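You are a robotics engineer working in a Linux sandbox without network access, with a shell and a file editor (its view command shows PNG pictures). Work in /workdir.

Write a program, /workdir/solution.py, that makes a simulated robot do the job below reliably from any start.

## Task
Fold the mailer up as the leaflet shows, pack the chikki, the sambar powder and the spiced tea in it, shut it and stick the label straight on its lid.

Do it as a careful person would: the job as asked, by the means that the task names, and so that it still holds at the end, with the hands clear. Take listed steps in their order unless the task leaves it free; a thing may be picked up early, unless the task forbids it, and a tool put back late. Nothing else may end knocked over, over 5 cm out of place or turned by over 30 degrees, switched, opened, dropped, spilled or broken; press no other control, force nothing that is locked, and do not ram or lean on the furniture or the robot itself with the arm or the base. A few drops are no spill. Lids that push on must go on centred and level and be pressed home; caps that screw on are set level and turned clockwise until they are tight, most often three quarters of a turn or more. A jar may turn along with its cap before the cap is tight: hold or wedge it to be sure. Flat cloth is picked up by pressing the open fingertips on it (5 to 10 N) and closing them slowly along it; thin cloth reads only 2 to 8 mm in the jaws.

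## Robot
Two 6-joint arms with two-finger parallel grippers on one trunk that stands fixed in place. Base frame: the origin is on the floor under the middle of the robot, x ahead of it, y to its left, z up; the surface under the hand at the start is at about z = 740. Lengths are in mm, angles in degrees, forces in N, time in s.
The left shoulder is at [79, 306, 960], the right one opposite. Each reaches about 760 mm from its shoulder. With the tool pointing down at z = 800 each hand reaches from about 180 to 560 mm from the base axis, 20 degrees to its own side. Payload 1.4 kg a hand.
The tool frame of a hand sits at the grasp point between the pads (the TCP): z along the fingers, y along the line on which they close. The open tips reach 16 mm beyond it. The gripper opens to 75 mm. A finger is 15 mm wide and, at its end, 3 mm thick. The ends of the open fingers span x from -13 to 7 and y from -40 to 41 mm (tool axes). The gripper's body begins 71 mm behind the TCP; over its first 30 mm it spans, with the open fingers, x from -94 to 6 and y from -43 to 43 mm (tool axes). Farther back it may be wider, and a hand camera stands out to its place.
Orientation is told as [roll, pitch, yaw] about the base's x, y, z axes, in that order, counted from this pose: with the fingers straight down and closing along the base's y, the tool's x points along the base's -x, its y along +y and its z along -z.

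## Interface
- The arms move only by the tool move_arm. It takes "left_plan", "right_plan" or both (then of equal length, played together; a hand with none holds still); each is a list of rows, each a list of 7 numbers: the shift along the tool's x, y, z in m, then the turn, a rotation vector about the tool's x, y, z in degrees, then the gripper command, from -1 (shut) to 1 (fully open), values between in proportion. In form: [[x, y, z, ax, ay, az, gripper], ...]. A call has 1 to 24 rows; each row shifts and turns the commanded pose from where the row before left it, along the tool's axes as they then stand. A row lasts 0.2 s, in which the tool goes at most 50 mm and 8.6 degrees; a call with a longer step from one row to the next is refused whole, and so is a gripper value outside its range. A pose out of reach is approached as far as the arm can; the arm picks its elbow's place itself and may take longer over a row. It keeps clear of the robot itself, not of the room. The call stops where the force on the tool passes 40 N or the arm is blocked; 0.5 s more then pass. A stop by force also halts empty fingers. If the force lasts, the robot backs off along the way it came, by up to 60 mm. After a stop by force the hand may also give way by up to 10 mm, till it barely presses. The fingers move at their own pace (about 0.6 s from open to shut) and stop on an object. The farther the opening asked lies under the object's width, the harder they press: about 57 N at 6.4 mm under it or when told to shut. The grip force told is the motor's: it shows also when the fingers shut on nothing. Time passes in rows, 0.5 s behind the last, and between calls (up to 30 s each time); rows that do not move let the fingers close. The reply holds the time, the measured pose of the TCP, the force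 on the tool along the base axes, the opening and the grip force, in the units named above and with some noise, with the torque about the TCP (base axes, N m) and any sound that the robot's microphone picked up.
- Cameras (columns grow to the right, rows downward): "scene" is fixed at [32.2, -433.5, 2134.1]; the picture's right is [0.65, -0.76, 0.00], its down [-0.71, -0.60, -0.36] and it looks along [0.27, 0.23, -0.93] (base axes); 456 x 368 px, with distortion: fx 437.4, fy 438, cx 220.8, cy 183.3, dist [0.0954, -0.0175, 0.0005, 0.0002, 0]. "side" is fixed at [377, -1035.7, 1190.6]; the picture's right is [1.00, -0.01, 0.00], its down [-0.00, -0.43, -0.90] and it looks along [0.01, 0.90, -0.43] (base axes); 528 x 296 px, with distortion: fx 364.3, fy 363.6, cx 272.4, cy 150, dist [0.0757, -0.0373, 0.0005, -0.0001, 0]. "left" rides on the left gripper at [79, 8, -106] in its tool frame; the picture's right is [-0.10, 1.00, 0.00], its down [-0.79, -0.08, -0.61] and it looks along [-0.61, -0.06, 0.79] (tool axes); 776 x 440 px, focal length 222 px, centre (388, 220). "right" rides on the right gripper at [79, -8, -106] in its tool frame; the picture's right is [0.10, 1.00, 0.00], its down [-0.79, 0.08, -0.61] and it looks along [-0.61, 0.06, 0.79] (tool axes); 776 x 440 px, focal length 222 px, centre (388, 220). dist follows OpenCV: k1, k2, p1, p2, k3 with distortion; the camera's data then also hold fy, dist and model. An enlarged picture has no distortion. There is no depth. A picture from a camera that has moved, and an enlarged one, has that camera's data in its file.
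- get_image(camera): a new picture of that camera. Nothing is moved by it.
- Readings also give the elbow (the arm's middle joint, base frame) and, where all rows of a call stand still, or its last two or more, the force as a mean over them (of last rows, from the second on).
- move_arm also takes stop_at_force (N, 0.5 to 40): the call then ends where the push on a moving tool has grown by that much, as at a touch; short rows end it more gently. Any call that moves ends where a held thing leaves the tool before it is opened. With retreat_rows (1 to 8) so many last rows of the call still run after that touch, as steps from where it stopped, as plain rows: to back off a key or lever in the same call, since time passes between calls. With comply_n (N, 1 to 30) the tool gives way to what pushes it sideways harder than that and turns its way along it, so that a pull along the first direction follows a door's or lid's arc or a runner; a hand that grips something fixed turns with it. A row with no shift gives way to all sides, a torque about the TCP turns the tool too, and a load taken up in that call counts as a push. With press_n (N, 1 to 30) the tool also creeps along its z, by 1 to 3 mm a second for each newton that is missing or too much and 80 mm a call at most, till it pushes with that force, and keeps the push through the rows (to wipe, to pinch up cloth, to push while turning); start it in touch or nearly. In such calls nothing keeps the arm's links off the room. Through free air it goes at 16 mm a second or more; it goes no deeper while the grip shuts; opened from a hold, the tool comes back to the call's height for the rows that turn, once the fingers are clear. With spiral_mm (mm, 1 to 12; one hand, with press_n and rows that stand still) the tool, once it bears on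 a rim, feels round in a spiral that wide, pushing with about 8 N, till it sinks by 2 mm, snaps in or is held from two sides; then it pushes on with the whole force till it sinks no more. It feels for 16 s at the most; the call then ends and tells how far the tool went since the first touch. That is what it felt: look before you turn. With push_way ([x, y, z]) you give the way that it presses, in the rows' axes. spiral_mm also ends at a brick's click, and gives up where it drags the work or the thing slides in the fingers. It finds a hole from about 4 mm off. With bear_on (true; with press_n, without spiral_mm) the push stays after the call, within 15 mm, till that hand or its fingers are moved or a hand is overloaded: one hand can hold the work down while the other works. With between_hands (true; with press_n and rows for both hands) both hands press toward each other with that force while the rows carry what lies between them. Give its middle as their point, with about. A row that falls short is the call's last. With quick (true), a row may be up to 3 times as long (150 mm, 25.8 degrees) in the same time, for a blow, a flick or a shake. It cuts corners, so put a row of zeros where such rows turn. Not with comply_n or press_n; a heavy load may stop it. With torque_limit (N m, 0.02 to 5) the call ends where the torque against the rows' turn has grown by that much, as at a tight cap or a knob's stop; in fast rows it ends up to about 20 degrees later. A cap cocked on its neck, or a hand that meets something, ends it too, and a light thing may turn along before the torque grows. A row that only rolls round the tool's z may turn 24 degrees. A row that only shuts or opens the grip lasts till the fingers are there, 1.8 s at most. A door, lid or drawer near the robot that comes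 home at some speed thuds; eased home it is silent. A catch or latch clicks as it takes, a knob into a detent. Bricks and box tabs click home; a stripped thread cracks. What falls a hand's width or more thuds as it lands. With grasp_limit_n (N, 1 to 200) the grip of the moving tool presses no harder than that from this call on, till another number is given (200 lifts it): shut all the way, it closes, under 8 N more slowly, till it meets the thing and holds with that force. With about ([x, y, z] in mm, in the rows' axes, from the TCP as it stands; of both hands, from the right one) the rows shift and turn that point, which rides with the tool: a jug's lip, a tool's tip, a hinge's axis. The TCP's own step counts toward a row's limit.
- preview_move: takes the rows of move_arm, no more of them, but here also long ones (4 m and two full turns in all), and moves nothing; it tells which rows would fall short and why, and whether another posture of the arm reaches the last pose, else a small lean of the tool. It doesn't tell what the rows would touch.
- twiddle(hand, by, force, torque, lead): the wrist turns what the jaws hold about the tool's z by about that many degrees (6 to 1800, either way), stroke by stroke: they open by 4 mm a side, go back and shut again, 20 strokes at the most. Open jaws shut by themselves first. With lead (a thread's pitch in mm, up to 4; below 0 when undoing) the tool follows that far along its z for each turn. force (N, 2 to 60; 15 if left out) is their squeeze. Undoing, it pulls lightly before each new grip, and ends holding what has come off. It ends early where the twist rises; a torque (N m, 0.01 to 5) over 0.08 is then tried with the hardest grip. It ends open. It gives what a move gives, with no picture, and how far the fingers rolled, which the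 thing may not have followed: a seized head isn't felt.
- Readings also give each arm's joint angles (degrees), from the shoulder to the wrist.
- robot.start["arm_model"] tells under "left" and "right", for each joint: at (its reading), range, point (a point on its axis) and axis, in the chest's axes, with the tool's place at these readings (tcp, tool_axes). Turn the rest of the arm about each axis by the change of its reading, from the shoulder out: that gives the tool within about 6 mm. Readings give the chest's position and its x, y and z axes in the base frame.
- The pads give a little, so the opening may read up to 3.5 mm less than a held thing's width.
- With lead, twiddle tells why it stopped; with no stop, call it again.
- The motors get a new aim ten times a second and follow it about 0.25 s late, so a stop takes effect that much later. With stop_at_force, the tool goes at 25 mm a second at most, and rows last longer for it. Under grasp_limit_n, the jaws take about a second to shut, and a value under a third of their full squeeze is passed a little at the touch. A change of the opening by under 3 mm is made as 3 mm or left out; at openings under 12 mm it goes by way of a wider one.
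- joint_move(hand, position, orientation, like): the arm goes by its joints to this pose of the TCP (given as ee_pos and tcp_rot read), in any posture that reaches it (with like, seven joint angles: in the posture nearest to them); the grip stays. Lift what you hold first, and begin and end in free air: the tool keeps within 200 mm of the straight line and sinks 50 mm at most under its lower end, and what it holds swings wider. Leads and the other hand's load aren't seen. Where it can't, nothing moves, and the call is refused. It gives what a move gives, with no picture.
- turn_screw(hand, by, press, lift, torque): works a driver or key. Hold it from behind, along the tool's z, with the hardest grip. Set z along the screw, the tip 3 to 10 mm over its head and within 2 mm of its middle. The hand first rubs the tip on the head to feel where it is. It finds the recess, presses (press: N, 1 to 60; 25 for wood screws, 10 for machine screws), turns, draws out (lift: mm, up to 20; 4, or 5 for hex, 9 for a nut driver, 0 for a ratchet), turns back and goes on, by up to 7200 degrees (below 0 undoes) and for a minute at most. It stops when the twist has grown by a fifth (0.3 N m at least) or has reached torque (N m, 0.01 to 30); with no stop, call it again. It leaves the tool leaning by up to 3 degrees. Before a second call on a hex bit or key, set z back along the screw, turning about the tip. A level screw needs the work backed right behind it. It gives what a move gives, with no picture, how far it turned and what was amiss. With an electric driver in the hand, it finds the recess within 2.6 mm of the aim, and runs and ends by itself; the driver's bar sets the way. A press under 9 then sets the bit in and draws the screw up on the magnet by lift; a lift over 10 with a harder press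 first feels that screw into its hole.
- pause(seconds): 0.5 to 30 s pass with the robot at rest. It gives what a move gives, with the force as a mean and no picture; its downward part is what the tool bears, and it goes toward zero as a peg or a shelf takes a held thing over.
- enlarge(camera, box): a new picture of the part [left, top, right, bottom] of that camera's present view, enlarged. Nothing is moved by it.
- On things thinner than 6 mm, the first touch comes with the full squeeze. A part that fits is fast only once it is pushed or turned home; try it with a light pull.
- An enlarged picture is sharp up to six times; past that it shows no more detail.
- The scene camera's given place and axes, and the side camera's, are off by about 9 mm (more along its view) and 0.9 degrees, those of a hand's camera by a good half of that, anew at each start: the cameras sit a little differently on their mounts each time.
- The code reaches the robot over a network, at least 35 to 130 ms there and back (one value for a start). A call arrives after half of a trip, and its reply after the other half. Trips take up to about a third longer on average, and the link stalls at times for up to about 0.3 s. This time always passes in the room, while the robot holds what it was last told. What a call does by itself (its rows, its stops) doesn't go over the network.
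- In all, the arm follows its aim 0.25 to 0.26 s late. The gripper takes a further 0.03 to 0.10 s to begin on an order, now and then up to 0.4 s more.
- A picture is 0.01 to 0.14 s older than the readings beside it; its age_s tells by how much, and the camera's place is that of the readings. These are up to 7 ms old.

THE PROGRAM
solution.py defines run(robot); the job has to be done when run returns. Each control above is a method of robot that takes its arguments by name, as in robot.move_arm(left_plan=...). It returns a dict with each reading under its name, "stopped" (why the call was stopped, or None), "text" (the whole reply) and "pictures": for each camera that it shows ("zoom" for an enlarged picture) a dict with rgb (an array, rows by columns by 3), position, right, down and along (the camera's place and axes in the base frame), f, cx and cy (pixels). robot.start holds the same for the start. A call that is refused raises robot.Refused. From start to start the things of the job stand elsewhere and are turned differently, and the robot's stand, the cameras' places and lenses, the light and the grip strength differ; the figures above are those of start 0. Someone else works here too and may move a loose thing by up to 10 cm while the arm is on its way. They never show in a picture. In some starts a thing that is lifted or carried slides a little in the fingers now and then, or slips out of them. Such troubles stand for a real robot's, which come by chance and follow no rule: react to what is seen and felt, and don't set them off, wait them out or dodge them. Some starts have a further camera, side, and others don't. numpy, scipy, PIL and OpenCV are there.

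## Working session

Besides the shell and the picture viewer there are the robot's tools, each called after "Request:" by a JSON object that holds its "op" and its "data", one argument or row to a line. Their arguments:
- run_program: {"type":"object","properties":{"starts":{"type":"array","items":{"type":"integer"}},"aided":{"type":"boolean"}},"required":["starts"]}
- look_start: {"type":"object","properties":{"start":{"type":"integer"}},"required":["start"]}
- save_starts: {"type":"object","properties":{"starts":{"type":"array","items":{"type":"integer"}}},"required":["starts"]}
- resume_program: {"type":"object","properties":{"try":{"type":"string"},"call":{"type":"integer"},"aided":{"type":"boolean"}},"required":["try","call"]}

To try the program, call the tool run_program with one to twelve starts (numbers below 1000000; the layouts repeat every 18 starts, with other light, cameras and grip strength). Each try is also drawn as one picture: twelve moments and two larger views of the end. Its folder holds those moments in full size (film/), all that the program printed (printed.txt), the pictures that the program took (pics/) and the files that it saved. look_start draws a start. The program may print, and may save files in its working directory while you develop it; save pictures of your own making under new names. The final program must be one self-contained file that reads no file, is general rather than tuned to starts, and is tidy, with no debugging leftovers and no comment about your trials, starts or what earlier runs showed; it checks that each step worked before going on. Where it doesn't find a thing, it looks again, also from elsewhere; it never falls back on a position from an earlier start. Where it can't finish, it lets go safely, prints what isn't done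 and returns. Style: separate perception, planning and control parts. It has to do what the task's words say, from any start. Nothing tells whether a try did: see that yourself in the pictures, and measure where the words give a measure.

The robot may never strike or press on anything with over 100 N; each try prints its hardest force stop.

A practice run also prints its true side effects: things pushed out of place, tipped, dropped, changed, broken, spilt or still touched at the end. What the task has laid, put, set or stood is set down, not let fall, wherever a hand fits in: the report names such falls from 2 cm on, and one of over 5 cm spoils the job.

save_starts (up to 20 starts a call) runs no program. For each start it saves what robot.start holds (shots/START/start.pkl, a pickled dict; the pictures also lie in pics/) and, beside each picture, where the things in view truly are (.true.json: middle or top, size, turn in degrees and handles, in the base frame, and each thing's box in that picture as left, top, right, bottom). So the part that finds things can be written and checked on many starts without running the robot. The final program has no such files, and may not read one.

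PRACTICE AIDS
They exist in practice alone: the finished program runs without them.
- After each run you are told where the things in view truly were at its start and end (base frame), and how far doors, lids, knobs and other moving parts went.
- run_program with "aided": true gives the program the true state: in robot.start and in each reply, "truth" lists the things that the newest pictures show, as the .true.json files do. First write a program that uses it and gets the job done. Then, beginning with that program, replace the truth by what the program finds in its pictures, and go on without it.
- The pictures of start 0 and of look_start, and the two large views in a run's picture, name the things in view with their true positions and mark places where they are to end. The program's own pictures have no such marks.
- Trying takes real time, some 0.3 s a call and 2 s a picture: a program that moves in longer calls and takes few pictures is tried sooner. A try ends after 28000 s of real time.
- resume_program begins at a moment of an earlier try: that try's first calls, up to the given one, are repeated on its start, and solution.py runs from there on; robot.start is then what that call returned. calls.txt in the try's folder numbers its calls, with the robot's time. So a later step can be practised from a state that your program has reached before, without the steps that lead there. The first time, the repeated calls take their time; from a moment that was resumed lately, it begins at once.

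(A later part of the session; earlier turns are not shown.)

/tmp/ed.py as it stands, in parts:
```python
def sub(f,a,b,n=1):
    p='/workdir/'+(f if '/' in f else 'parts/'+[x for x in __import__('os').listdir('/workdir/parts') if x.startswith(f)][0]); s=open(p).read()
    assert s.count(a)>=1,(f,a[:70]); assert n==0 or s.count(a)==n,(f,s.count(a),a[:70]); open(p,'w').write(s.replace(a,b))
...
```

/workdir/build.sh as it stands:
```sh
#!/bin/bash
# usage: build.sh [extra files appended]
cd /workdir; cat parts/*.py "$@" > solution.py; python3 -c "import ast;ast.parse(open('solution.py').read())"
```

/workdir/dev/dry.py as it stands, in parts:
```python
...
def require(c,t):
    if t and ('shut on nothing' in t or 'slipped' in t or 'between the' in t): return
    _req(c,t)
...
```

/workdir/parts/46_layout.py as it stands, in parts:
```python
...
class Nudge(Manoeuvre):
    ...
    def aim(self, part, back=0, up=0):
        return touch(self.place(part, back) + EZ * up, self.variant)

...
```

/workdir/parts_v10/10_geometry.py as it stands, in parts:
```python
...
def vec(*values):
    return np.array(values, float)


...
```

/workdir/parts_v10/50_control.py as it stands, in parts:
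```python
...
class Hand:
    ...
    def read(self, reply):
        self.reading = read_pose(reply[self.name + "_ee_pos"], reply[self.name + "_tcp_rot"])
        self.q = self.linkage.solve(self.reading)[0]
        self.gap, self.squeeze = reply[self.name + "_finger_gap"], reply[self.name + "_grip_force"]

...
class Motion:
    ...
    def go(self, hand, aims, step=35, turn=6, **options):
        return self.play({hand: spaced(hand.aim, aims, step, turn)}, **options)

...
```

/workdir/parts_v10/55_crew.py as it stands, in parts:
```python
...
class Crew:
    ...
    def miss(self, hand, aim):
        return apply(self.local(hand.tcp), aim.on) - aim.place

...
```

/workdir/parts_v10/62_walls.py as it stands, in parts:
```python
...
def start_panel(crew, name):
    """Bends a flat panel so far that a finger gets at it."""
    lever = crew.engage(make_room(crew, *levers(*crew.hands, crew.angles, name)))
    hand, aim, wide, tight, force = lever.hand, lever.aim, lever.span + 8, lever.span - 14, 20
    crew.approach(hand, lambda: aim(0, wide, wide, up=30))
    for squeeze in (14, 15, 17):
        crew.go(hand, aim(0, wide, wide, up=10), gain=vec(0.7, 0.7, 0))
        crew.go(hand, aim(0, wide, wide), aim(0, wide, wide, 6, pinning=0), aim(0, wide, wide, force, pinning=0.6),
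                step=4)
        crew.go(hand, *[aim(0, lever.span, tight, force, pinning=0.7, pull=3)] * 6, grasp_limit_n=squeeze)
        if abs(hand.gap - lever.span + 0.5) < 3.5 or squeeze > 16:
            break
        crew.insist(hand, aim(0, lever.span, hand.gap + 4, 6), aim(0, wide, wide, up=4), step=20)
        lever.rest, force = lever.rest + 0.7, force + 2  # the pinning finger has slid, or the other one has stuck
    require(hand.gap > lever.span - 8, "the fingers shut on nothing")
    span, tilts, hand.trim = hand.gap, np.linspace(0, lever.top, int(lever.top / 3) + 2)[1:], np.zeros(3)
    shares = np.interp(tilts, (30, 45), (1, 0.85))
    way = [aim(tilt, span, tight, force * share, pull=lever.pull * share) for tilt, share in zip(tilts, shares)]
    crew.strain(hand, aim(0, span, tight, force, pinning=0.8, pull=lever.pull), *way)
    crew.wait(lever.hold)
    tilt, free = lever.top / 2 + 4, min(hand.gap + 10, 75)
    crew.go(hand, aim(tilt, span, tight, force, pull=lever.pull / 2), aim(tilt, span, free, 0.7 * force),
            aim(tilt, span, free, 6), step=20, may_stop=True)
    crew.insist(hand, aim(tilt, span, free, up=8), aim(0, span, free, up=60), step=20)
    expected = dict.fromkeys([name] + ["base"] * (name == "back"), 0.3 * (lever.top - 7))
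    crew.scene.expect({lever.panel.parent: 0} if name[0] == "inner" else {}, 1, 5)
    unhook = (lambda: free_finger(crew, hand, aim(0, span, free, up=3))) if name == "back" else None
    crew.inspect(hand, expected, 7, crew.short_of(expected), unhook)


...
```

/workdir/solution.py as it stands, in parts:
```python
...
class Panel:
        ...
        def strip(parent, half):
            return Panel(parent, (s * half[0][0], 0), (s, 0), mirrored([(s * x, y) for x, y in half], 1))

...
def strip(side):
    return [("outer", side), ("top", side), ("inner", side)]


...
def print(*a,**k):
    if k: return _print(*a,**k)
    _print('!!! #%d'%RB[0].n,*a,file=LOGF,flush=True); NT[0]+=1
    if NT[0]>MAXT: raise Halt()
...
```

```bash
cd /workdir && cat > /tmp/e1.py <<'E'
exec(open('dev/ed.py').read())
sub('62','''        crew.go(hand, aim(0, wide, wide, up=10), gain=vec(0.7, 0.7, 0))
''','''        crew.go(hand, aim(0, wide, wide, up=10), gain=vec(0.7, 0.7, 0))
        require(crew.miss(hand, aim(0, wide, wide, up=10))[2] < 12, "the hand doesn't come down")
''')
E
python3 /tmp/e1.py; (python3 dev/dry.py 3 > /tmp/d3.txt 2>&1 &); python3 dev/dry.py 11 > /tmp/d11.txt 2>&1; sleep 15; tail -3 /tmp/d3.txt /tmp/d11.txt; grep -h "!!!\|CRASH\|END" viz/dry3/log.txt viz/dry11/log.txt | cut -c1-200; cat parts/64_lid.py
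```

```text
END #520 t1085 cpu108 E(375 5 -84) front=88/0 back=88/0 lid=90/0 flap=90/0 fe+=90/0 be+=90/0 w+=91/0 o+=90/0 t+=85/0 i+=95/0 fe-=90/0 be-=90/0 w-=91/0 o-=90/0 t-=85/0 i-=95/0    
END #539 t1127 cpu117 E(350 20 -90) front=88/0 back=88/0 lid=90/0 flap=90/0 fe+=90/0 be+=90/0 w+=91/0 o+=90/0 t+=85/0 i+=95/0 fe-=90/0 be-=90/0 w-=91/0 o-=90/0 t-=85/0 i-=95/0    


# ============================================================================
# Control: closing the lid and labelling it
# ============================================================================

def wall_holder(crew, hand):
    side = -hand.sign
    return Press(hand, crew.angles, [(side * 95.5, y, WALL_TOP) for y in (0, -20, -40)], walls(side))


def load_holder(crew, hand):
    """A hand bears on the topmost carton in the box, out of the way of the wings."""
    middle, level = BERTHS["spiced tea"]
    top = CARD + level + CARTONS["spiced tea"][2]
    return Press(hand, crew.angles, [(middle + x, y, top) for x in (-13, 0, 13) for y in (-15, 0)], ["base"])


def fold_on_lid(crew, fold, holder, hold):
    """Folds a wing or the flap, or only stands the lid up."""
    hand, angles = fold.hand, crew.angles
    crew.engage(fold, holder, 15)

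    def ready(gap, out=0):
        return fold.aim(angles["lid"], angles[fold.name], gap, out)

    crew.approach(hand, lambda: ready(34, 42))
    crew.go(hand, ready(34, 35), gain=0.8)
    crew.go(hand, ready(34), gain=0.5, step=20)
    crew.grip(hand, ready(0), rows=3)
    way, (lid, rest) = fold.way(), fold.end()
    for part in (way[0:3], way[2:5], way[4:7]):
        shapes = [shape for a, b in zip(part, part[1:]) for shape in np.linspace(a, b, 5)[1:]]
        crew.go(hand, *[fold.aim(*shape) for shape in shapes], gain=0.3, turn=7)
    require(hand.gap > 1, "the card has slipped out")
    crew.wait(hold)
    crew.go(hand, *[fold.aim(*shape) for shape in np.linspace(way[-1], (fold.leave, rest), 9)[1:]], turn=7)
    crew.wait(3)
    crew.insist(hand, fold.aim(lid, rest), *[fold.aim(lid, rest, 34)] * 3, fold.aim(lid, rest, 34, 40))
    crew.inspect(hand, {fold.name: rest, "lid": lid}, 7)


def raise_lid(crew):
    fold = make_room(crew, *[LidRaise(hand, crew.angles) for hand in crew.hands])
    fold_on_lid(crew, fold, wall_holder(crew, crew.other(fold.hand)), 0.5)


def fold_wing(crew, hand):
    fold = make_room(crew, LidFold(hand, crew.angles, ("wing", -hand.sign)))
    fold_on_lid(crew, fold, load_holder(crew, crew.other(hand)), 2)


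def fold_flap(crew):
    fold_on_lid(crew, make_room(crew, LidFold(crew.right, crew.angles, "flap")), wall_holder(crew, crew.left), 3)


def roll_wing(crew, hand):
    roll = crew.engage(make_room(crew, WingRoll(hand, crew.angles)), load_holder(crew, crew.other(hand)), 15)
    crew.approach(hand, lambda: roll.ready(35))
    crew.go(hand, roll.ready(), gain=0.8)
    lid, stops = crew.angles["lid"], [crew.angles[roll.wing]] + roll.way() + [roll.TOP]
    for a, b in zip(stops, stops[1:]):
        crew.go(hand, *[roll.aim(roll.shape(angle, lid)) for angle in np.linspace(a, b, 4)[1:]], gain=0.6, step=8)
    crew.wait(4)
    free = roll.aim(roll.shape(88, lid), load=0)
    crew.ease_off(hand, roll.aim(roll.shape(roll.TOP, lid)), roll.aim(roll.shape(135, lid), load=0.5),
                  roll.aim(roll.shape(120, lid), load=0, gap=60), step=15)
    crew.go(hand, free, free.moved((roll.side * 50, 0, 20)), step=15)
    crew.inspect(hand, {roll.wing: 91}, 6, crew.short_of({roll.wing: 91}))


def shut_lid(crew):
    hand = crew.right
    shut = crew.engage(make_room(crew, Shut(hand, crew.angles)), wall_holder(crew, crew.left), 15)
    if crew.angles["lid"] < 62:
        crew.approach(hand, lambda: shut.ready(25))
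        crew.go(hand, shut.ready(10), gain=0.8)
        for aim, _ in shut.way():
            crew.go(hand, aim, gain=0.4, step=5)
    else:  # only the flap within the front wall keeps the lid so low
        crew.approach(hand, lambda: shut.press(70, 85, 0, 35))
        crew.go(hand, shut.press(70, 85, 0, 10), gain=0.8)
    crew.go(hand, shut.press(80, 85, 1.4), gain=0.5, step=8)
    crew.go(hand, shut.press(90, 95, 1.4), shut.press(90, 95, 3), step=4)
    crew.wait(4)
    home = crew.miss(hand, shut.press(90, 95, 0))[2] < 4
    crew.go(hand, shut.press(90, 95, 0), shut.press(90, 95, 0, 70))
    crew.release(crew.left)
    crew.scene.expect({"flap": 90 if home else 102}, 3, 4 if home else 12)
    expected = {"lid": 90 if home else 73}
    crew.inspect(hand, expected, 2.5 if home else 5, crew.short_of(expected))


def take_label(crew):
    """Pinches the label's free end and peels it off the feeder."""
    scene = crew.scene

    def source():
        return crew.local(scene.feeder @ LABEL_ON_FEEDER)

    stick = plan_stick(crew.hands, crew.frame, crew.angles, source(), scene.blocks(), crew.tried)
    hand = stick.hand
    crew.tried.append(stick)
    crew.make_way(crew.other(hand), stick.sweep(crew.frame))
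    crew.approach(hand, lambda: stick.view().into(source()))
    label, share = scene.find_label(scene.feeder @ LABEL_ON_FEEDER)
    if share < 0.4:
        seek_feeder(crew)
        raise Trouble("the label isn't where it was")
    label = crew.local(label)
    crew.go(hand, stick.grip(34, 25).into(label), gain=0.8, step=20)
    require(np.linalg.norm(hand.trim) < 10, "the hand doesn't get to the label")
    crew.go(hand, stick.grip(34).into(label), stick.clasp(34).into(label), gain=0.6, step=8)
    crew.insist(hand, *[stick.clasp(0).into(label)] * 5, step=18)
    crew.insist(hand, *[stick.grip(0, 0, up).moved(EY * y).into(label) for up, y in ((25, 7), (45, 14), (70, 14))],
                step=5)
    scene.look(hand)
    left, share = scene.find_label(crew.frame @ label)
    require(share < 0.5 or remoteness(left, crew.frame @ label) > 35, "the label has stayed on the feeder")
    hand.load, crew.stick = stick.load(), stick


def lay_label(crew, stick):
    """Lowers the label from its far end on; the other hand pins that end while the fingers slide off the near one."""
    hand, other = stick.hand, crew.other(stick.hand)
    pin = label_presser(other, crew.angles, 28)
    crew.choose(pin, stick.low_sweep(crew.frame))
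    crew.swing(hand, stick.lay(58).moved(EZ * 25))
    crew.scene.look(hand)
    for up in (12, 6):
        crew.go(hand, stick.lay(58).moved(EZ * up), gain=0.8)
    for up in (54, 45, 32, 20):
        crew.go(hand, stick.lay(up), gain=0.5, step=4)
    crew.swing(other, pin.aim().moved(EZ * 10).backed(40), make_way=False)
    crew.go(other, pin.aim().moved(EZ * 10), gain=0.8)
    crew.go(other, pin.aim(), pin.aim().pressing(8), step=4)
    other.hold, hand.load, crew.stick, crew.pinned = pin, None, None, True
    crew.go(hand, stick.lay(12), *[stick.lay(12, 12)] * 4)
    crew.go(hand, stick.lay(12, 12, 20), step=3)
    crew.go(hand, stick.lay(12, 12, 45), step=6)
    crew.release(other)
    crew.park(hand)


def smooth_label(crew, hand):
    """Presses the label on, from its far end to its near one."""
    for y in (0, -20, -36):
        presser = label_presser(hand, crew.angles, y)
        crew.choose(presser)
        aim = presser.aim()
        if np.linalg.norm(crew.miss(hand, aim)) > 80:
            crew.swing(hand, aim.moved(EZ * 14).backed(25))
        crew.go(hand, crew.here(hand), crew.here(hand).moved(EZ * 14), aim.moved(EZ * 14), gain=0.5, step=12)
        crew.go(hand, aim, aim.pressing(8), step=4)
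        hand.hold = presser
    crew.release(hand)


def stick_label(crew):
    if crew.stick is None and not crew.pinned:
        take_label(crew)
    if not crew.pinned:
        lay_label(crew, crew.stick)
    hand = crew.tried[-1].hand
    smooth_label(crew, crew.other(hand))
    crew.scene.expect({}, 0)
    crew.approach(hand, lambda: Aim((0, -20, WALL_TOP + 60), stance(-90), 75))
    label, share = crew.scene.find_label(crew.frame @ LABEL_ON_LID, 10, 12)
    crew.scene.label, crew.pinned = crew.local(label) if share > 0.4 else None, Falsetail: option used in invalid context -- 3
```

```bash
cd /workdir && ./build.sh && wc solution.py && awk 'length>120' solution.py | wc -l && head -40 solution.py && python3 - <<'E'
import ast,re,collections
s=open('solution.py').read(); t=ast.parse(s)
words=collections.Counter(re.findall(r'[A-Za-z_]\w*',s))
for n in ast.walk(t):
    if isinstance(n,(ast.FunctionDef,ast.ClassDef)) and words[n.name]<2: print('unused',n.name)
    if isinstance(n,ast.Name) and isinstance(n.ctx,ast.Store) and words[n.id]<2: print('unused var',n.id)
    if isinstance(n,(ast.Import,ast.ImportFrom)):
        for a in n.names:
            if words[(a.asname or a.name).split('.')[0]]<2: print('unused import',a.name)
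print([l for l in s.split('\n') if re.search(r'truth|open\(|pickle|\bstart \d|trial|debug|earlier run',l,re.I)])
print([l.strip() for l in s.split('\n') if 'print(' in l])
E
```

```text
  3545  20261 168893 solution.py
0
import itertools

import cv2
import numpy as np
from scipy.ndimage import binary_erosion, binary_fill_holes
from scipy.optimize import nnls

# ============================================================================
# Geometry: poses are 4 x 4 matrices, lengths mm, angles degrees
# ============================================================================

EX, EY, EZ = np.eye(3)
FINGERS_DOWN = np.diag([-1.0, 1.0, -1.0])


def vec(*values):
    return np.array(values, float)


def first(items):
    return items[0]


def unit(v):
    return v / np.linalg.norm(v)


def cross(a, b):
    return vec(a[1] * b[2] - a[2] * b[1], a[2] * b[0] - a[0] * b[2], a[0] * b[1] - a[1] * b[0])


def sind(angle):
    return np.sin(np.radians(angle))


def cosd(angle):
    return np.cos(np.radians(angle))


def wrap(angle, period=360.0):
unused run
['    def trial(self, shot, start, prepare, rounds=8, scatter=None):', '        _, quality, count, state = best = self.trial(shot, start, lambda: None)', '            other = max((self.trial(shot, start, lambda: suppose(guess)) for guess in guesses), key=first)', '            _, better, points, found = self.trial(shot, start, prepare, 14, chance if index > 1 else None)']
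['print(f"{what}: {trouble}")', 'print(f"Failed: {what}. Not done: {\'; \'.join(left_to_do)}.")']
```

```bash
cd /workdir && cat > /tmp/e1.py <<'E'
p='parts/10_geometry.py'; s=open(p).read()
doc='''"""Folds a mailer from its flat blank, packs three cartons in it, shuts it and labels its lid.

The parts, in this order: geometry and models of the mailer and the arms; perception, which fits these models to the
hand cameras' pictures; planning, which chooses manoeuvres, routes and places that have room; control, which carries
them out and checks what they did; and the job itself.
"""

'''
if not s.startswith('"""'): open(p,'w').write(doc+s)
E
python3 /tmp/e1.py; sed -i 's/def trial(self/def refit(self/; s/self\.trial(/self.refit(/' parts/*.py; grep -n "refit\|trial" parts/*.py dev/log.py | cut -c1-170; ./build.sh && python3 -c "import solution; print(solution.run)" && grep -n "^# [A-Z]" solution.py && rm -rf parts_v10 && cp -r parts parts_v10 && cp solution.py solution_v10.py
```

```text
parts/38_scene.py:95:    def refit(self, shot, start, prepare, rounds=8, scatter=None):
parts/38_scene.py:131:        _, quality, count, state = best = self.refit(shot, start, lambda: None)
parts/38_scene.py:133:            other = max((self.refit(shot, start, lambda: suppose(guess)) for guess in guesses), key=first)
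parts/38_scene.py:138:            _, better, points, found = self.refit(shot, start, prepare, 14, chance if index > 1 else None)
<function run at 0x7fcbeaa02980>
16:# Geometry: poses are 4 x 4 matrices, lengths mm, angles degrees
128:# The mailer: x along its length, y toward the lid, z up from the table
205:# The arms' kinematics
331:# The room that a hand takes up, as balls in its tool frame
381:# Perception: pictures
485:# Perception: the mailer as a camera would see it
586:# Perception: what is known of the mailer and of the robot's own errors
752:# Perception: the other things on the table
951:# Perception: the whole scene, kept up to date by looks
1192:# Planning: free room and routes through it
1312:# Planning: aims for a hand, and manoeuvres made of them
1479:# Planning: the manoeuvres that hold the mailer
1592:# Planning: the manoeuvres that fold the walls
1836:# Planning: the manoeuvres that close the lid
1977:# Planning: the manoeuvres with the cartons and the label
2113:# Planning: where on the table the work is done, and how things get there
2213:# Corners in the flat blank's outline: where a fingertip sits in each, and the ways it can push there
2312:# Control: the arms
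2454:# Control: what the two hands do in any step
2765:# Control: finding things, moving cartons, and bringing the mailer to its place
2997:# Control: folding the walls
3289:# Control: closing the lid and labelling it
3458:# The job, in the leaflet's order
```

Request:
{"op": "run_program", "data": {
  "starts": [100,101,102,103,104,105,106,107,108,109,110,111],
  "aided": false
}}

```text
start 100: the program ran to its end; ended at 1100 s after 554 calls; force stops 0; side effects: none; picture: runs/098_start100/film.png
truly, at the start (base frame, mm): mailer middle [391.0, -20.0, 741.0], turned -73.0 degrees; chikki middle [373.0, -516.0, 749.0], turned -139.0 degrees; mailer inside top [395.0, -19.0, 743.0], turned -73.0 degrees; sambar powder middle [370.0, 331.0, 751.0], turned 179.0 degrees; spiced tea middle [294.0, -304.0, 751.0], turned -154.0 degrees; label middle [545.0, -311.0, 815.0], turned -74.0 degrees; mailer right front ear middle [341.0, -162.0, 741.0], turned to -0.0 degrees (shut 90.0, open 0.0); mailer left front ear middle [270.0, 70.0, 741.0], turned to -0.0 degrees (shut 90.0, open 0.0); mailer front wall middle [304.0, -46.0, 741.0], turned to 0.0 degrees (shut 90.0, open 0.0); mailer right inner wall middle [449.0, -210.0, 741.0], turned to 0.0 degrees (shut 90.0, open 0.0); mailer left outer wall middle [353.0, 104.0, 741.0], turned to -0.0 degrees (shut 90.0, open 0.0); mailer right wall top middle [439.0, -178.0, 741.0], turned to 0.0 degrees (shut 90.0, open 0.0); mailer right outer wall middle [429.0, -144.0, 741.0], turned to -0.0 degrees (shut 90.0, open 0.0); mailer left wall top middle [343.0, 138.0, 741.0], turned to 0.0 degrees (shut 90.0, open 0.0); mailer left inner wall middle [333.0, 170.0, 741.0], turned to 0.0 degrees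 (shut 90.0, open 0.0); mailer left back ear middle [441.0, 122.0, 741.0], turned to 0.0 degrees (shut 90.0, open 0.0)
truly, at the end (base frame, mm): mailer middle [365.0, 18.0, 741.0], turned -93.0 degrees; chikki middle [367.0, -20.0, 752.0], turned 177.0 degrees; mailer inside top [369.0, 18.0, 743.0], turned -93.0 degrees; sambar powder middle [374.0, 36.0, 754.0], turned 176.0 degrees; spiced tea middle [373.0, 37.0, 776.0], turned 176.0 degrees; label middle [366.0, 11.0, 804.0], turned -94.0 degrees; mailer right wall top middle [360.0, -77.0, 805.0], turned to 87.3 degrees (shut 90.0, open 0.0); mailer left wall top middle [371.0, 113.0, 805.0], turned to 89.7 degrees (shut 90.0, open 0.0); mailer right outer wall middle [360.0, -80.0, 773.0], turned to 89.6 degrees (shut 90.0, open 0.0); mailer left outer wall middle [371.0, 116.0, 773.0], turned to 89.6 degrees (shut 90.0, open 0.0); mailer left front ear middle [338.0, 115.0, 772.0], turned to 89.5 degrees (shut 90.0, open 0.0); mailer right inner wall middle [360.0, -73.0, 774.0], turned to 92.1 degrees (shut 90.0, open 0.0); mailer left inner wall middle [371.0, 109.0, 774.0], turned to 89.7 degrees (shut 90.0, open 0.0); mailer right back ear middle [392.0, -79.0, 771.0], turned to 89.5 degrees (shut 90.0, open 0.0); mailer right lid wing middle [361.0, -68.0, 779.0], turned to 93.2 degrees (shut 90.0, open 0.0); mailer right front ear middle [327.0, -75.0, 772.0], turned to 89.5 degrees (shut 90.0, open 0.0)
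truly, parts that move: mailer right front ear turns from 90 (shut) to 0 (open) degrees: -0 at the start, -38.3 to 145.4 on the way, 89.5 at the end; mailer left front ear turns from 90 (shut) to 0 (open) degrees: -0 at the start, -38.3 to 144.7 on the way, 89.5 at the end; mailer front wall turns from 90 (shut) to 0 (open) degrees: 0 at the start, 0 to 149.5 on the way, 89.3 at the end; mailer right inner wall turns from 90 (shut) to 0 (open) degrees: 0 at the start, 0 to 110.4 on the way, 92.1 at the end; mailer left outer wall turns from 90 (shut) to 0 (open) degrees: -0 at the start, -0.1 to 90.4 on the way, 89.6 at the end; mailer right wall top turns from 90 (shut) to 0 (open) degrees: 0 at the start, -2.7 to 97.7 on the way, 87.3 at the end; mailer right outer wall turns from 90 (shut) to 0 (open) degrees: -0 at the start, -0.2 to 90.4 on the way, 89.6 at the end; mailer left wall top turns from 90 (shut) to 0 (open) degrees: 0 at the start, -0.9 to 98.7 on the way, 89.7 at the end

start 101: the program ran to its end; ended at 1313 s after 659 calls; force stops 0; side effects: none; picture: runs/098_start101/film.png
truly, at the start (base frame, mm): mailer middle [364.0, 174.0, 741.0], turned -95.0 degrees; chikki middle [455.0, -329.0, 749.0], turned -60.0 degrees; mailer inside top [368.0, 173.0, 743.0], turned -95.0 degrees; sambar powder middle [303.0, 474.0, 751.0], turned 44.0 degrees; spiced tea middle [361.0, -221.0, 751.0], turned -166.0 degrees; label middle [531.0, -184.0, 815.0], turned -98.0 degrees; mailer front wall middle [274.0, 181.0, 741.0], turned to 0.0 degrees (shut 90.0, open 0.0); mailer right front ear middle [264.0, 61.0, 741.0], turned to -0.0 degrees (shut 90.0, open 0.0); mailer left front ear middle [286.0, 302.0, 741.0], turned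 to -0.0 degrees (shut 90.0, open 0.0); mailer right outer wall middle [352.0, 44.0, 741.0], turned to -0.0 degrees (shut 90.0, open 0.0); mailer left outer wall middle [375.0, 303.0, 741.0], turned to -0.0 degrees (shut 90.0, open 0.0); mailer right inner wall middle [346.0, -25.0, 741.0], turned to 0.0 degrees (shut 90.0, open 0.0); mailer back wall middle [454.0, 166.0, 741.0], turned to -0.0 degrees (shut 90.0, open 0.0); mailer right wall top middle [349.0, 9.0, 741.0], turned to 0.0 degrees (shut 90.0, open 0.0); mailer left wall top middle [378.0, 338.0, 741.0], turned to 0.0 degrees (shut 90.0, open 0.0); mailer right back ear middle [442.0, 45.0, 741.0], turned to 0.0 degrees (shut 90.0, open 0.0)
truly, at the end (base frame, mm): mailer middle [374.0, 31.0, 741.0], turned -92.0 degrees; chikki middle [379.0, -7.0, 752.0], turned -2.0 degrees; mailer inside top [378.0, 31.0, 743.0], turned -92.0 degrees; sambar powder middle [381.0, 52.0, 754.0], turned -3.0 degrees; spiced tea middle [384.0, 51.0, 776.0], turned 178.0 degrees; label middle [378.0, 15.0, 804.0], turned -93.0 degrees; mailer right wall top middle [370.0, -64.0, 805.0], turned to 85.4 degrees (shut 90.0, open 0.0); mailer left wall top middle [378.0, 126.0, 805.0], turned to 89.1 degrees (shut 90.0, open 0.0); mailer right outer wall middle [370.0, -67.0, 773.0], turned to 89.6 degrees (shut 90.0, open 0.0); mailer left outer wall middle [378.0, 130.0, 773.0], turned to 89.6 degrees (shut 90.0, open 0.0); mailer left front ear middle [345.0, 128.0, 772.0], turned to 89.5 degrees (shut 90.0, open 0.0); mailer right inner wall middle [370.0, -60.0, 774.0], turned to 94.0 degrees (shut 90.0, open 0.0); mailer right front ear middle [337.0, -62.0, 772.0], turned to 89.5 degrees (shut 90.0, open 0.0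); mailer right back ear middle [402.0, -65.0, 771.0], turned to 89.5 degrees (shut 90.0, open 0.0); mailer right lid wing middle [371.0, -54.0, 779.0], turned to 94.3 degrees (shut 90.0, open 0.0); mailer left inner wall middle [378.0, 123.0, 774.0], turned to 90.2 degrees (shut 90.0, open 0.0)
truly, parts that move: mailer front wall turns from 90 (shut) to 0 (open) degrees: 0 at the start, 0 to 159.5 on the way, 89.3 at the end; mailer right front ear turns from 90 (shut) to 0 (open) degrees: -0 at the start, -73 to 145.1 on the way, 89.5 at the end; mailer left front ear turns from 90 (shut) to 0 (open) degrees: -0 at the start, -73 to 145.3 on the way, 89.5 at the end; mailer right outer wall turns from 90 (shut) to 0 (open) degrees: -0 at the start, -0.1 to 90.4 on the way, 89.6 at the end; mailer left outer wall turns from 90 (shut) to 0 (open) degrees: -0 at the start, -0.1 to 90.4 on the way, 89.6 at the end; mailer right inner wall turns from 90 (shut) to 0 (open) degrees: 0 at the start, 0 to 108.8 on the way, 94 at the end; mailer back wall turns from 90 (shut) to 0 (open) degrees: -0 at the start, -0.1 to 123.1 on the way, 91.1 at the end; mailer right wall top turns from 90 (shut) to 0 (open) degrees: 0 at the start, -1.7 to 98.2 on the way, 85.4 at the end

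start 102: the program ran to its end; ended at 1313 s after 637 calls; force stops 1, the hardest at 40 N; side effects: none; picture: runs/098_start102/film.png
truly, at the start (base frame, mm): mailer middle [461.0, 86.0, 741.0], turned 27.0 degrees; chikki middle [450.0, -237.0, 749.0], turned -107.0 degrees; mailer inside top [459.0, 90.0, 743.0], turned 27.0 degrees; sambar powder middle [554.0, 446.0, 751.0], turned 28.0 degrees; spiced tea middle [365.0, -135.0, 751.0], turned 0.0 degrees; label middle [530.0, -211.0, 815.0], turned -99.0 degrees; mailer tuck flap middle [339.0, 321.0, 741.0], turned to -0.0 degrees (shut 90.0, open 0.0); mailer right lid wing middle [476.0, 297.0, 741.0], turned to 0.0 degrees (shut 90.0, open 0.0); mailer lid middle [378.0, 245.0, 741.0], turned to -0.0 degrees (shut 90.0, open 0.0); mailer left lid wing middle [280.0, 195.0, 741.0], turned to 0.0 degrees (shut 90.0, open 0.0); label feeder middle [567.0, -217.0, 777.0], turned -99.0 degrees; mailer right back ear middle [527.0, 221.0, 741.0], turned to 0.0 degrees (shut 90.0, open 0.0); mailer back wall middle [419.0, 166.0, 741.0], turned to -0.0 degrees (shut 90.0, open 0.0)
truly, at the end (base frame, mm): mailer middle [358.0, 24.0, 741.0], turned -90.0 degrees; chikki middle [361.0, -15.0, 752.0], turned 0.0 degrees; mailer inside top [362.0, 24.0, 743.0], turned -90.0 degrees; sambar powder middle [362.0, 44.0, 754.0], turned -1.0 degrees; spiced tea middle [366.0, 42.0, 776.0], turned 0.0 degrees; label middle [364.0, 12.0, 804.0], turned -91.0 degrees; mailer right wall top middle [358.0, -72.0, 805.0], turned to 86.8 degrees (shut 90.0, open 0.0); mailer left wall top middle [358.0, 119.0, 804.0], turned to 91.7 degrees (shut 90.0, open 0.0); mailer right outer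 wall middle [358.0, -75.0, 773.0], turned to 89.6 degrees (shut 90.0, open 0.0); mailer left outer wall middle [358.0, 122.0, 773.0], turned to 89.6 degrees (shut 90.0, open 0.0); mailer right front ear middle [325.0, -71.0, 772.0], turned to 89.5 degrees (shut 90.0, open 0.0); mailer left front ear middle [325.0, 119.0, 772.0], turned to 89.5 degrees (shut 90.0, open 0.0); mailer right inner wall middle [358.0, -68.0, 774.0], turned to 92.5 degrees (shut 90.0, open 0.0); mailer left inner wall middle [358.0, 115.0, 773.0], turned to 87.6 degrees (shut 90.0, open 0.0); mailer right lid wing middle [359.0, -63.0, 779.0], turned to 92.0 degrees (shut 90.0, open 0.0); mailer left lid wing middle [359.0, 109.0, 779.0], turned to 93.4 degrees (shut 90.0, open 0.0)
truly, parts that move: mailer tuck flap turns from 90 (shut) to 0 (open) degrees: -0 at the start, -1.8 to 118 on the way, 88.4 at the end; mailer right lid wing turns from 90 (shut) to 0 (open) degrees: 0 at the start, 0 to 156.9 on the way, 92 at the end; mailer lid turns from 90 (shut) to 0 (open) degrees: -0 at the start, -34.2 to 91.2 on the way, 91.2 at the end; mailer left lid wing turns from 90 (shut) to 0 (open) degrees: 0 at the start, 0 to 158.8 on the way, 93.4 at the end; mailer right back ear turns from 90 (shut) to 0 (open) degrees: 0 at the start, 0 to 121.6 on the way, 89.5 at the end; mailer back wall turns from 90 (shut) to 0 (open) degrees: -0 at the start, -0.1 to 104.7 on the way, 91.1 at the end; mailer left back ear turns from 90 (shut) to 0 (open) degrees: 0 at the start, 0 to 121.3 on the way, 89.5 at the end; mailer left outer wall turns from 90 (shut) to 0 (open) degrees: -0 at the start, -0.1 to 90.4 on the way, 89.6 at the end
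bringing the mailer within reach: stopped in row 3 (left hand): the force on the tool passed its limit at 40 N (the readings are from after the stop); the commanded pose is now the measured one

start 103: the program ran to its end; ended at 1150 s after 578 calls; force stops 0; side effects: parcel label is still touched; picture: runs/098_start103/film.png
truly, at the start (base frame, mm): mailer middle [480.0, 123.0, 741.0], turned -80.0 degrees; chikki middle [467.0, -385.0, 749.0], turned -79.0 degrees; mailer inside top [484.0, 123.0, 743.0], turned -80.0 degrees; sambar powder middle [532.0, 389.0, 751.0], turned 172.0 degrees; spiced tea middle [414.0, -177.0, 751.0], turned 25.0 degrees; label middle [672.0, -215.0, 815.0], turned -94.0 degrees; mailer front wall middle [391.0, 107.0, 741.0], turned to 0.0 degrees (shut 90.0, open 0.0); mailer left front ear middle [372.0, 227.0, 741.0], turned to -0.0 degrees (shut 90.0, open 0.0); mailer right front ear middle [413.0, -12.0, 741.0], turned to -0.0 degrees (shut 90.0, open 0.0); mailer left outer wall middle [458.0, 251.0, 741.0], turned to -0.0 degrees (shut 90.0, open 0.0); mailer left wall top middle [452.0, 285.0, 741.0], turned to 0.0 degrees (shut 90.0, open 0.0); mailer right outer wall middle [502.0, -6.0, 741.0], turned to -0.0 degrees (shut 90.0, open 0.0); mailer left inner wall middle [447.0, 319.0, 741.0], turned to 0.0 degrees (shut 90.0, open 0.0); mailer right wall top middle [508.0, -40.0, 741.0], turned to 0.0 degrees (shut 90.0, open 0.0); mailer back wall middle [570.0, 138.0, 741.0], turned to -0.0 degrees (shut 90.0, open 0.0); mailer left back ear middle [548.0, 257.0, 741.0], turned to 0.0 degrees (shut 90.0, open 0.0)
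truly, at the end (base frame, mm): mailer middle [371.0, 15.0, 741.0], turned -89.0 degrees; chikki middle [373.0, -23.0, 752.0], turned 1.0 degrees; mailer inside top [375.0, 15.0, 743.0], turned -89.0 degrees; sambar powder middle [380.0, 35.0, 754.0], turned -180.0 degrees; spiced tea middle [378.0, 35.0, 776.0], turned 0.0 degrees; label middle [328.0, -219.0, 833.0], turned -91.0 degrees; mailer right wall top middle [372.0, -80.0, 805.0], turned to 85.6 degrees (shut 90.0, open 0.0); mailer left wall top middle [370.0, 110.0, 805.0], turned to 89.1 degrees (shut 90.0, open 0.0); mailer right outer wall middle [372.0, -83.0, 773.0], turned to 89.6 degrees (shut 90.0, open 0.0); mailer left outer wall middle [370.0, 114.0, 773.0], turned to 89.6 degrees (shut 90.0, open 0.0); mailer right front ear middle [339.0, -80.0, 772.0], turned to 89.5 degrees (shut 90.0, open 0.0); mailer right inner wall middle [372.0, -76.0, 774.0], turned to 93.7 degrees (shut 90.0, open 0.0); mailer left front ear middle [337.0, 110.0, 772.0], turned to 89.5 degrees (shut 90.0, open 0.0); mailer right lid wing middle [373.0, -71.0, 779.0], turned to 92.4 degrees (shut 90.0, open 0.0); mailer left inner wall middle [370.0, 106.0, 774.0], turned to 90.3 degrees (shut 90.0, open 0.0); mailer left lid wing middle [370.0, 101.0, 779.0], turned to 93.8 degrees (shut 90.0, open 0.0)
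truly, parts that move: mailer front wall turns from 90 (shut) to 0 (open) degrees: 0 at the start, 0 to 159.8 on the way, 89.2 at the end; mailer left front ear turns from 90 (shut) to 0 (open) degrees: -0 at the start, -74 to 144.9 on the way, 89.5 at the end; mailer right front ear turns from 90 (shut) to 0 (open) degrees: -0 at the start, -74 to 147.1 on the way, 89.5 at the end; mailer left outer wall turns from 90 (shut) to 0 (open) degrees: -0 at the start, -0.1 to 90.4 on the way, 89.6 at the end; mailer left wall top turns from 90 (shut) to 0 (open) degrees: 0 at the start, -1 to 98.8 on the way, 89.1 at the end; mailer right outer wall turns from 90 (shut) to 0 (open) degrees: -0 at the start, -0.1 to 90.4 on the way, 89.6 at the end; mailer left inner wall turns from 90 (shut) to 0 (open) degrees: 0 at the start, 0 to 107.7 on the way, 90.3 at the end; mailer right wall top turns from 90 (shut) to 0 (open) degrees: 0 at the start, -0.5 to 98.3 on the way, 85.6 at the end
sticking the label on: the label has stayed on the feeder
sticking the label on: the label isn't where it was
sticking the label on: the label isn't where it was
Failed: sticking the label on. Not done: stick the label straight on the lid.

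start 104: the program ran to its end; ended at 1521 s after 751 calls; force stops 0; side effects: none; picture: runs/098_start104/film.png
truly, at the start (base frame, mm): mailer middle [255.0, 18.0, 741.0], turned -88.0 degrees; chikki middle [308.0, -394.0, 749.0], turned 10.0 degrees; mailer inside top [259.0, 18.0, 743.0], turned -88.0 degrees; sambar powder middle [368.0, 337.0, 751.0], turned 66.0 degrees; spiced tea middle [561.0, -397.0, 751.0], turned -14.0 degrees; label middle [422.0, -241.0, 815.0], turned -110.0 degrees; label feeder middle [458.0, -254.0, 777.0], turned -110.0 degrees; mailer right inner wall middle [263.0, -181.0, 741.0], turned to 0.0 degrees (shut 90.0, open 0.0); mailer back wall middle [345.0, 22.0, 741.0], turned to -0.0 degrees (shut 90.0, open 0.0); mailer right wall top middle [261.0, -147.0, 741.0], turned to 0.0 degrees (shut 90.0, open 0.0); mailer front wall middle [165.0, 15.0, 741.0], turned to 0.0 degrees (shut 90.0, open 0.0); mailer left outer wall middle [250.0, 148.0, 741.0], turned to -0.0 degrees (shut 90.0, open 0.0); mailer left back ear middle [339.0, 143.0, 741.0], turned to 0.0 degrees (shut 90.0, open 0.0); mailer right outer wall middle [260.0, -112.0, 741.0], turned to -0.0 degrees (shut 90.0, open 0.0); mailer right back ear middle [349.0, -99.0, 741.0], turned to 0.0 degrees (shut 90.0, open 0.0); mailer left front ear middle [161.0, 136.0, 741.0], turned to -0.0 degrees (shut 90.0, open 0.0)
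truly, at the end (base frame, mm): mailer middle [355.0, 21.0, 741.0], turned -92.0 degrees; chikki middle [356.0, -18.0, 752.0], turned -3.0 degrees; mailer inside top [359.0, 21.0, 743.0], turned -92.0 degrees; sambar powder middle [363.0, 40.0, 754.0], turned -2.0 degrees; spiced tea middle [358.0, 37.0, 776.0], turned -3.0 degrees; label middle [352.0, 6.0, 804.0], turned -93.0 degrees; mailer right wall top middle [351.0, -74.0, 805.0], turned to 85.8 degrees (shut 90.0, open 0.0); mailer left wall top middle [359.0, 116.0, 805.0], turned to 88.0 degrees (shut 90.0, open 0.0); label feeder middle [458.0, -254.0, 777.0], turned -110.0 degrees; mailer right outer wall middle [351.0, -77.0, 773.0], turned to 89.6 degrees (shut 90.0, open 0.0); mailer left outer wall middle [359.0, 119.0, 773.0], turned to 89.6 degrees (shut 90.0, open 0.0); mailer right inner wall middle [351.0, -70.0, 774.0], turned to 93.5 degrees (shut 90.0, open 0.0); mailer left front ear middle [326.0, 117.0, 772.0], turned to 89.5 degrees (shut 90.0, open 0.0); mailer right front ear middle [318.0, -73.0, 772.0], turned to 89.5 degrees (shut 90.0, open 0.0); mailer right lid wing middle [352.0, -65.0, 779.0], turned to 92.5 degrees (shut 90.0, open 0.0); mailer right back ear middle [383.0, -75.0, 771.0], turned to 89.5 degrees (shut 90.0, open 0.0)
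truly, parts that move: mailer right inner wall turns from 90 (shut) to 0 (open) degrees: 0 at the start, 0 to 108.4 on the way, 93.5 at the end; mailer back wall turns from 90 (shut) to 0 (open) degrees: -0 at the start, -0.2 to 125.3 on the way, 91.1 at the end; mailer right wall top turns from 90 (shut) to 0 (open) degrees: 0 at the start, -3.3 to 98.2 on the way, 85.8 at the end; mailer front wall turns from 90 (shut) to 0 (open) degrees: 0 at the start, 0 to 148.1 on the way, 89.2 at the end; mailer left outer wall turns from 90 (shut) to 0 (open) degrees: -0 at the start, -0.1 to 90.4 on the way, 89.6 at the end; mailer left back ear turns from 90 (shut) to 0 (open) degrees: 0 at the start, -0.8 to 121.6 on the way, 89.5 at the end; mailer right outer wall turns from 90 (shut) to 0 (open) degrees: -0 at the start, -1 to 90.4 on the way, 89.6 at the end; mailer right back ear turns from 90 (shut) to 0 (open) degrees: 0 at the start, -0.7 to 122.2 on the way, 89.5 at the end
packing the chikki: stopped in row 3 (right hand): the held thing left the tool; the commanded pose is now the measured one

start 105: the program ran to its end; ended at 1096 s after 554 calls; force stops 0; side effects: none; picture: runs/098_start105/film.png
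truly, at the start (base frame, mm): mailer middle [444.0, 128.0, 741.0], turned -117.0 degrees; chikki middle [377.0, -312.0, 749.0], turned 164.0 degrees; mailer inside top [448.0, 127.0, 743.0], turned -117.0 degrees; sambar powder middle [583.0, 437.0, 751.0], turned -77.0 degrees; spiced tea middle [447.0, -220.0, 751.0], turned 79.0 degrees; label middle [679.0, -191.0, 815.0], turned -108.0 degrees; mailer front wall middle [363.0, 169.0, 741.0], turned to 0.0 degrees (shut 90.0, open 0.0); mailer right front ear middle [310.0, 60.0, 741.0], turned to -0.0 degrees (shut 90.0, open 0.0); mailer right outer wall middle [385.0, 12.0, 741.0], turned to -0.0 degrees (shut 90.0, open 0.0); mailer right wall top middle [370.0, -19.0, 741.0], turned to 0.0 degrees (shut 90.0, open 0.0); mailer left front ear middle [419.0, 277.0, 741.0], turned to -0.0 degrees (shut 90.0, open 0.0); mailer right inner wall middle [354.0, -49.0, 741.0], turned to 0.0 degrees (shut 90.0, open 0.0); mailer left outer wall middle [502.0, 245.0, 741.0], turned to -0.0 degrees (shut 90.0, open 0.0); mailer back wall middle [525.0, 88.0, 741.0], turned to -0.0 degrees (shut 90.0, open 0.0); mailer right back ear middle [469.0, -20.0, 741.0], turned to 0.0 degrees (shut 90.0, open 0.0); mailer left wall top middle [518.0, 276.0, 741.0], turned to 0.0 degrees (shut 90.0, open 0.0)
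truly, at the end (base frame, mm): mailer middle [368.0, 2.0, 741.0], turned -95.0 degrees; chikki middle [375.0, -36.0, 752.0], turned 174.0 degrees; mailer inside top [372.0, 2.0, 743.0], turned -95.0 degrees; sambar powder middle [384.0, 21.0, 754.0], turned 173.0 degrees; spiced tea middle [391.0, 18.0, 776.0], turned -6.0 degrees; label middle [367.0, -12.0, 804.0], turned -95.0 degrees; mailer right wall top middle [360.0, -92.0, 805.0], turned to 86.2 degrees (shut 90.0, open 0.0); mailer left wall top middle [376.0, 97.0, 805.0], turned to 88.2 degrees (shut 90.0, open 0.0); mailer right outer wall middle [360.0, -96.0, 773.0], turned to 89.6 degrees (shut 90.0, open 0.0); mailer left outer wall middle [377.0, 101.0, 773.0], turned to 89.6 degrees (shut 90.0, open 0.0); mailer left front ear middle [343.0, 100.0, 772.0], turned to 89.5 degrees (shut 90.0, open 0.0); mailer right inner wall middle [360.0, -89.0, 774.0], turned to 93.1 degrees (shut 90.0, open 0.0); mailer right lid wing middle [362.0, -83.0, 779.0], turned to 92.7 degrees (shut 90.0, open 0.0); mailer right front ear middle [327.0, -89.0, 772.0], turned to 89.5 degrees (shut 90.0, open 0.0); mailer right back ear middle [392.0, -95.0, 771.0], turned to 89.5 degrees (shut 90.0, open 0.0); mailer left inner wall middle [376.0, 94.0, 774.0], turned to 91.2 degrees (shut 90.0, open 0.0)
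truly, parts that move: mailer front wall turns from 90 (shut) to 0 (open) degrees: 0 at the start, 0 to 148.3 on the way, 89.3 at the end; mailer right front ear turns from 90 (shut) to 0 (open) degrees: -0 at the start, -33.6 to 146 on the way, 89.5 at the end; mailer right outer wall turns from 90 (shut) to 0 (open) degrees: -0 at the start, -0.2 to 90.4 on the way, 89.6 at the end; mailer right wall top turns from 90 (shut) to 0 (open) degrees: 0 at the start, -3.2 to 95.7 on the way, 86.2 at the end; mailer left front ear turns from 90 (shut) to 0 (open) degrees: -0 at the start, -33.6 to 144.7 on the way, 89.5 at the end; mailer right inner wall turns from 90 (shut) to 0 (open) degrees: 0 at the start, 0 to 110.1 on the way, 93.1 at the end; mailer left outer wall turns from 90 (shut) to 0 (open) degrees: -0 at the start, -0.1 to 90.4 on the way, 89.6 at the end; mailer back wall turns from 90 (shut) to 0 (open) degrees: -0 at the start, -0.1 to 137.6 on the way, 91 at the end
folding a wing: stopped in row 4 (right hand): the arm was blocked; the commanded pose is now the measured one

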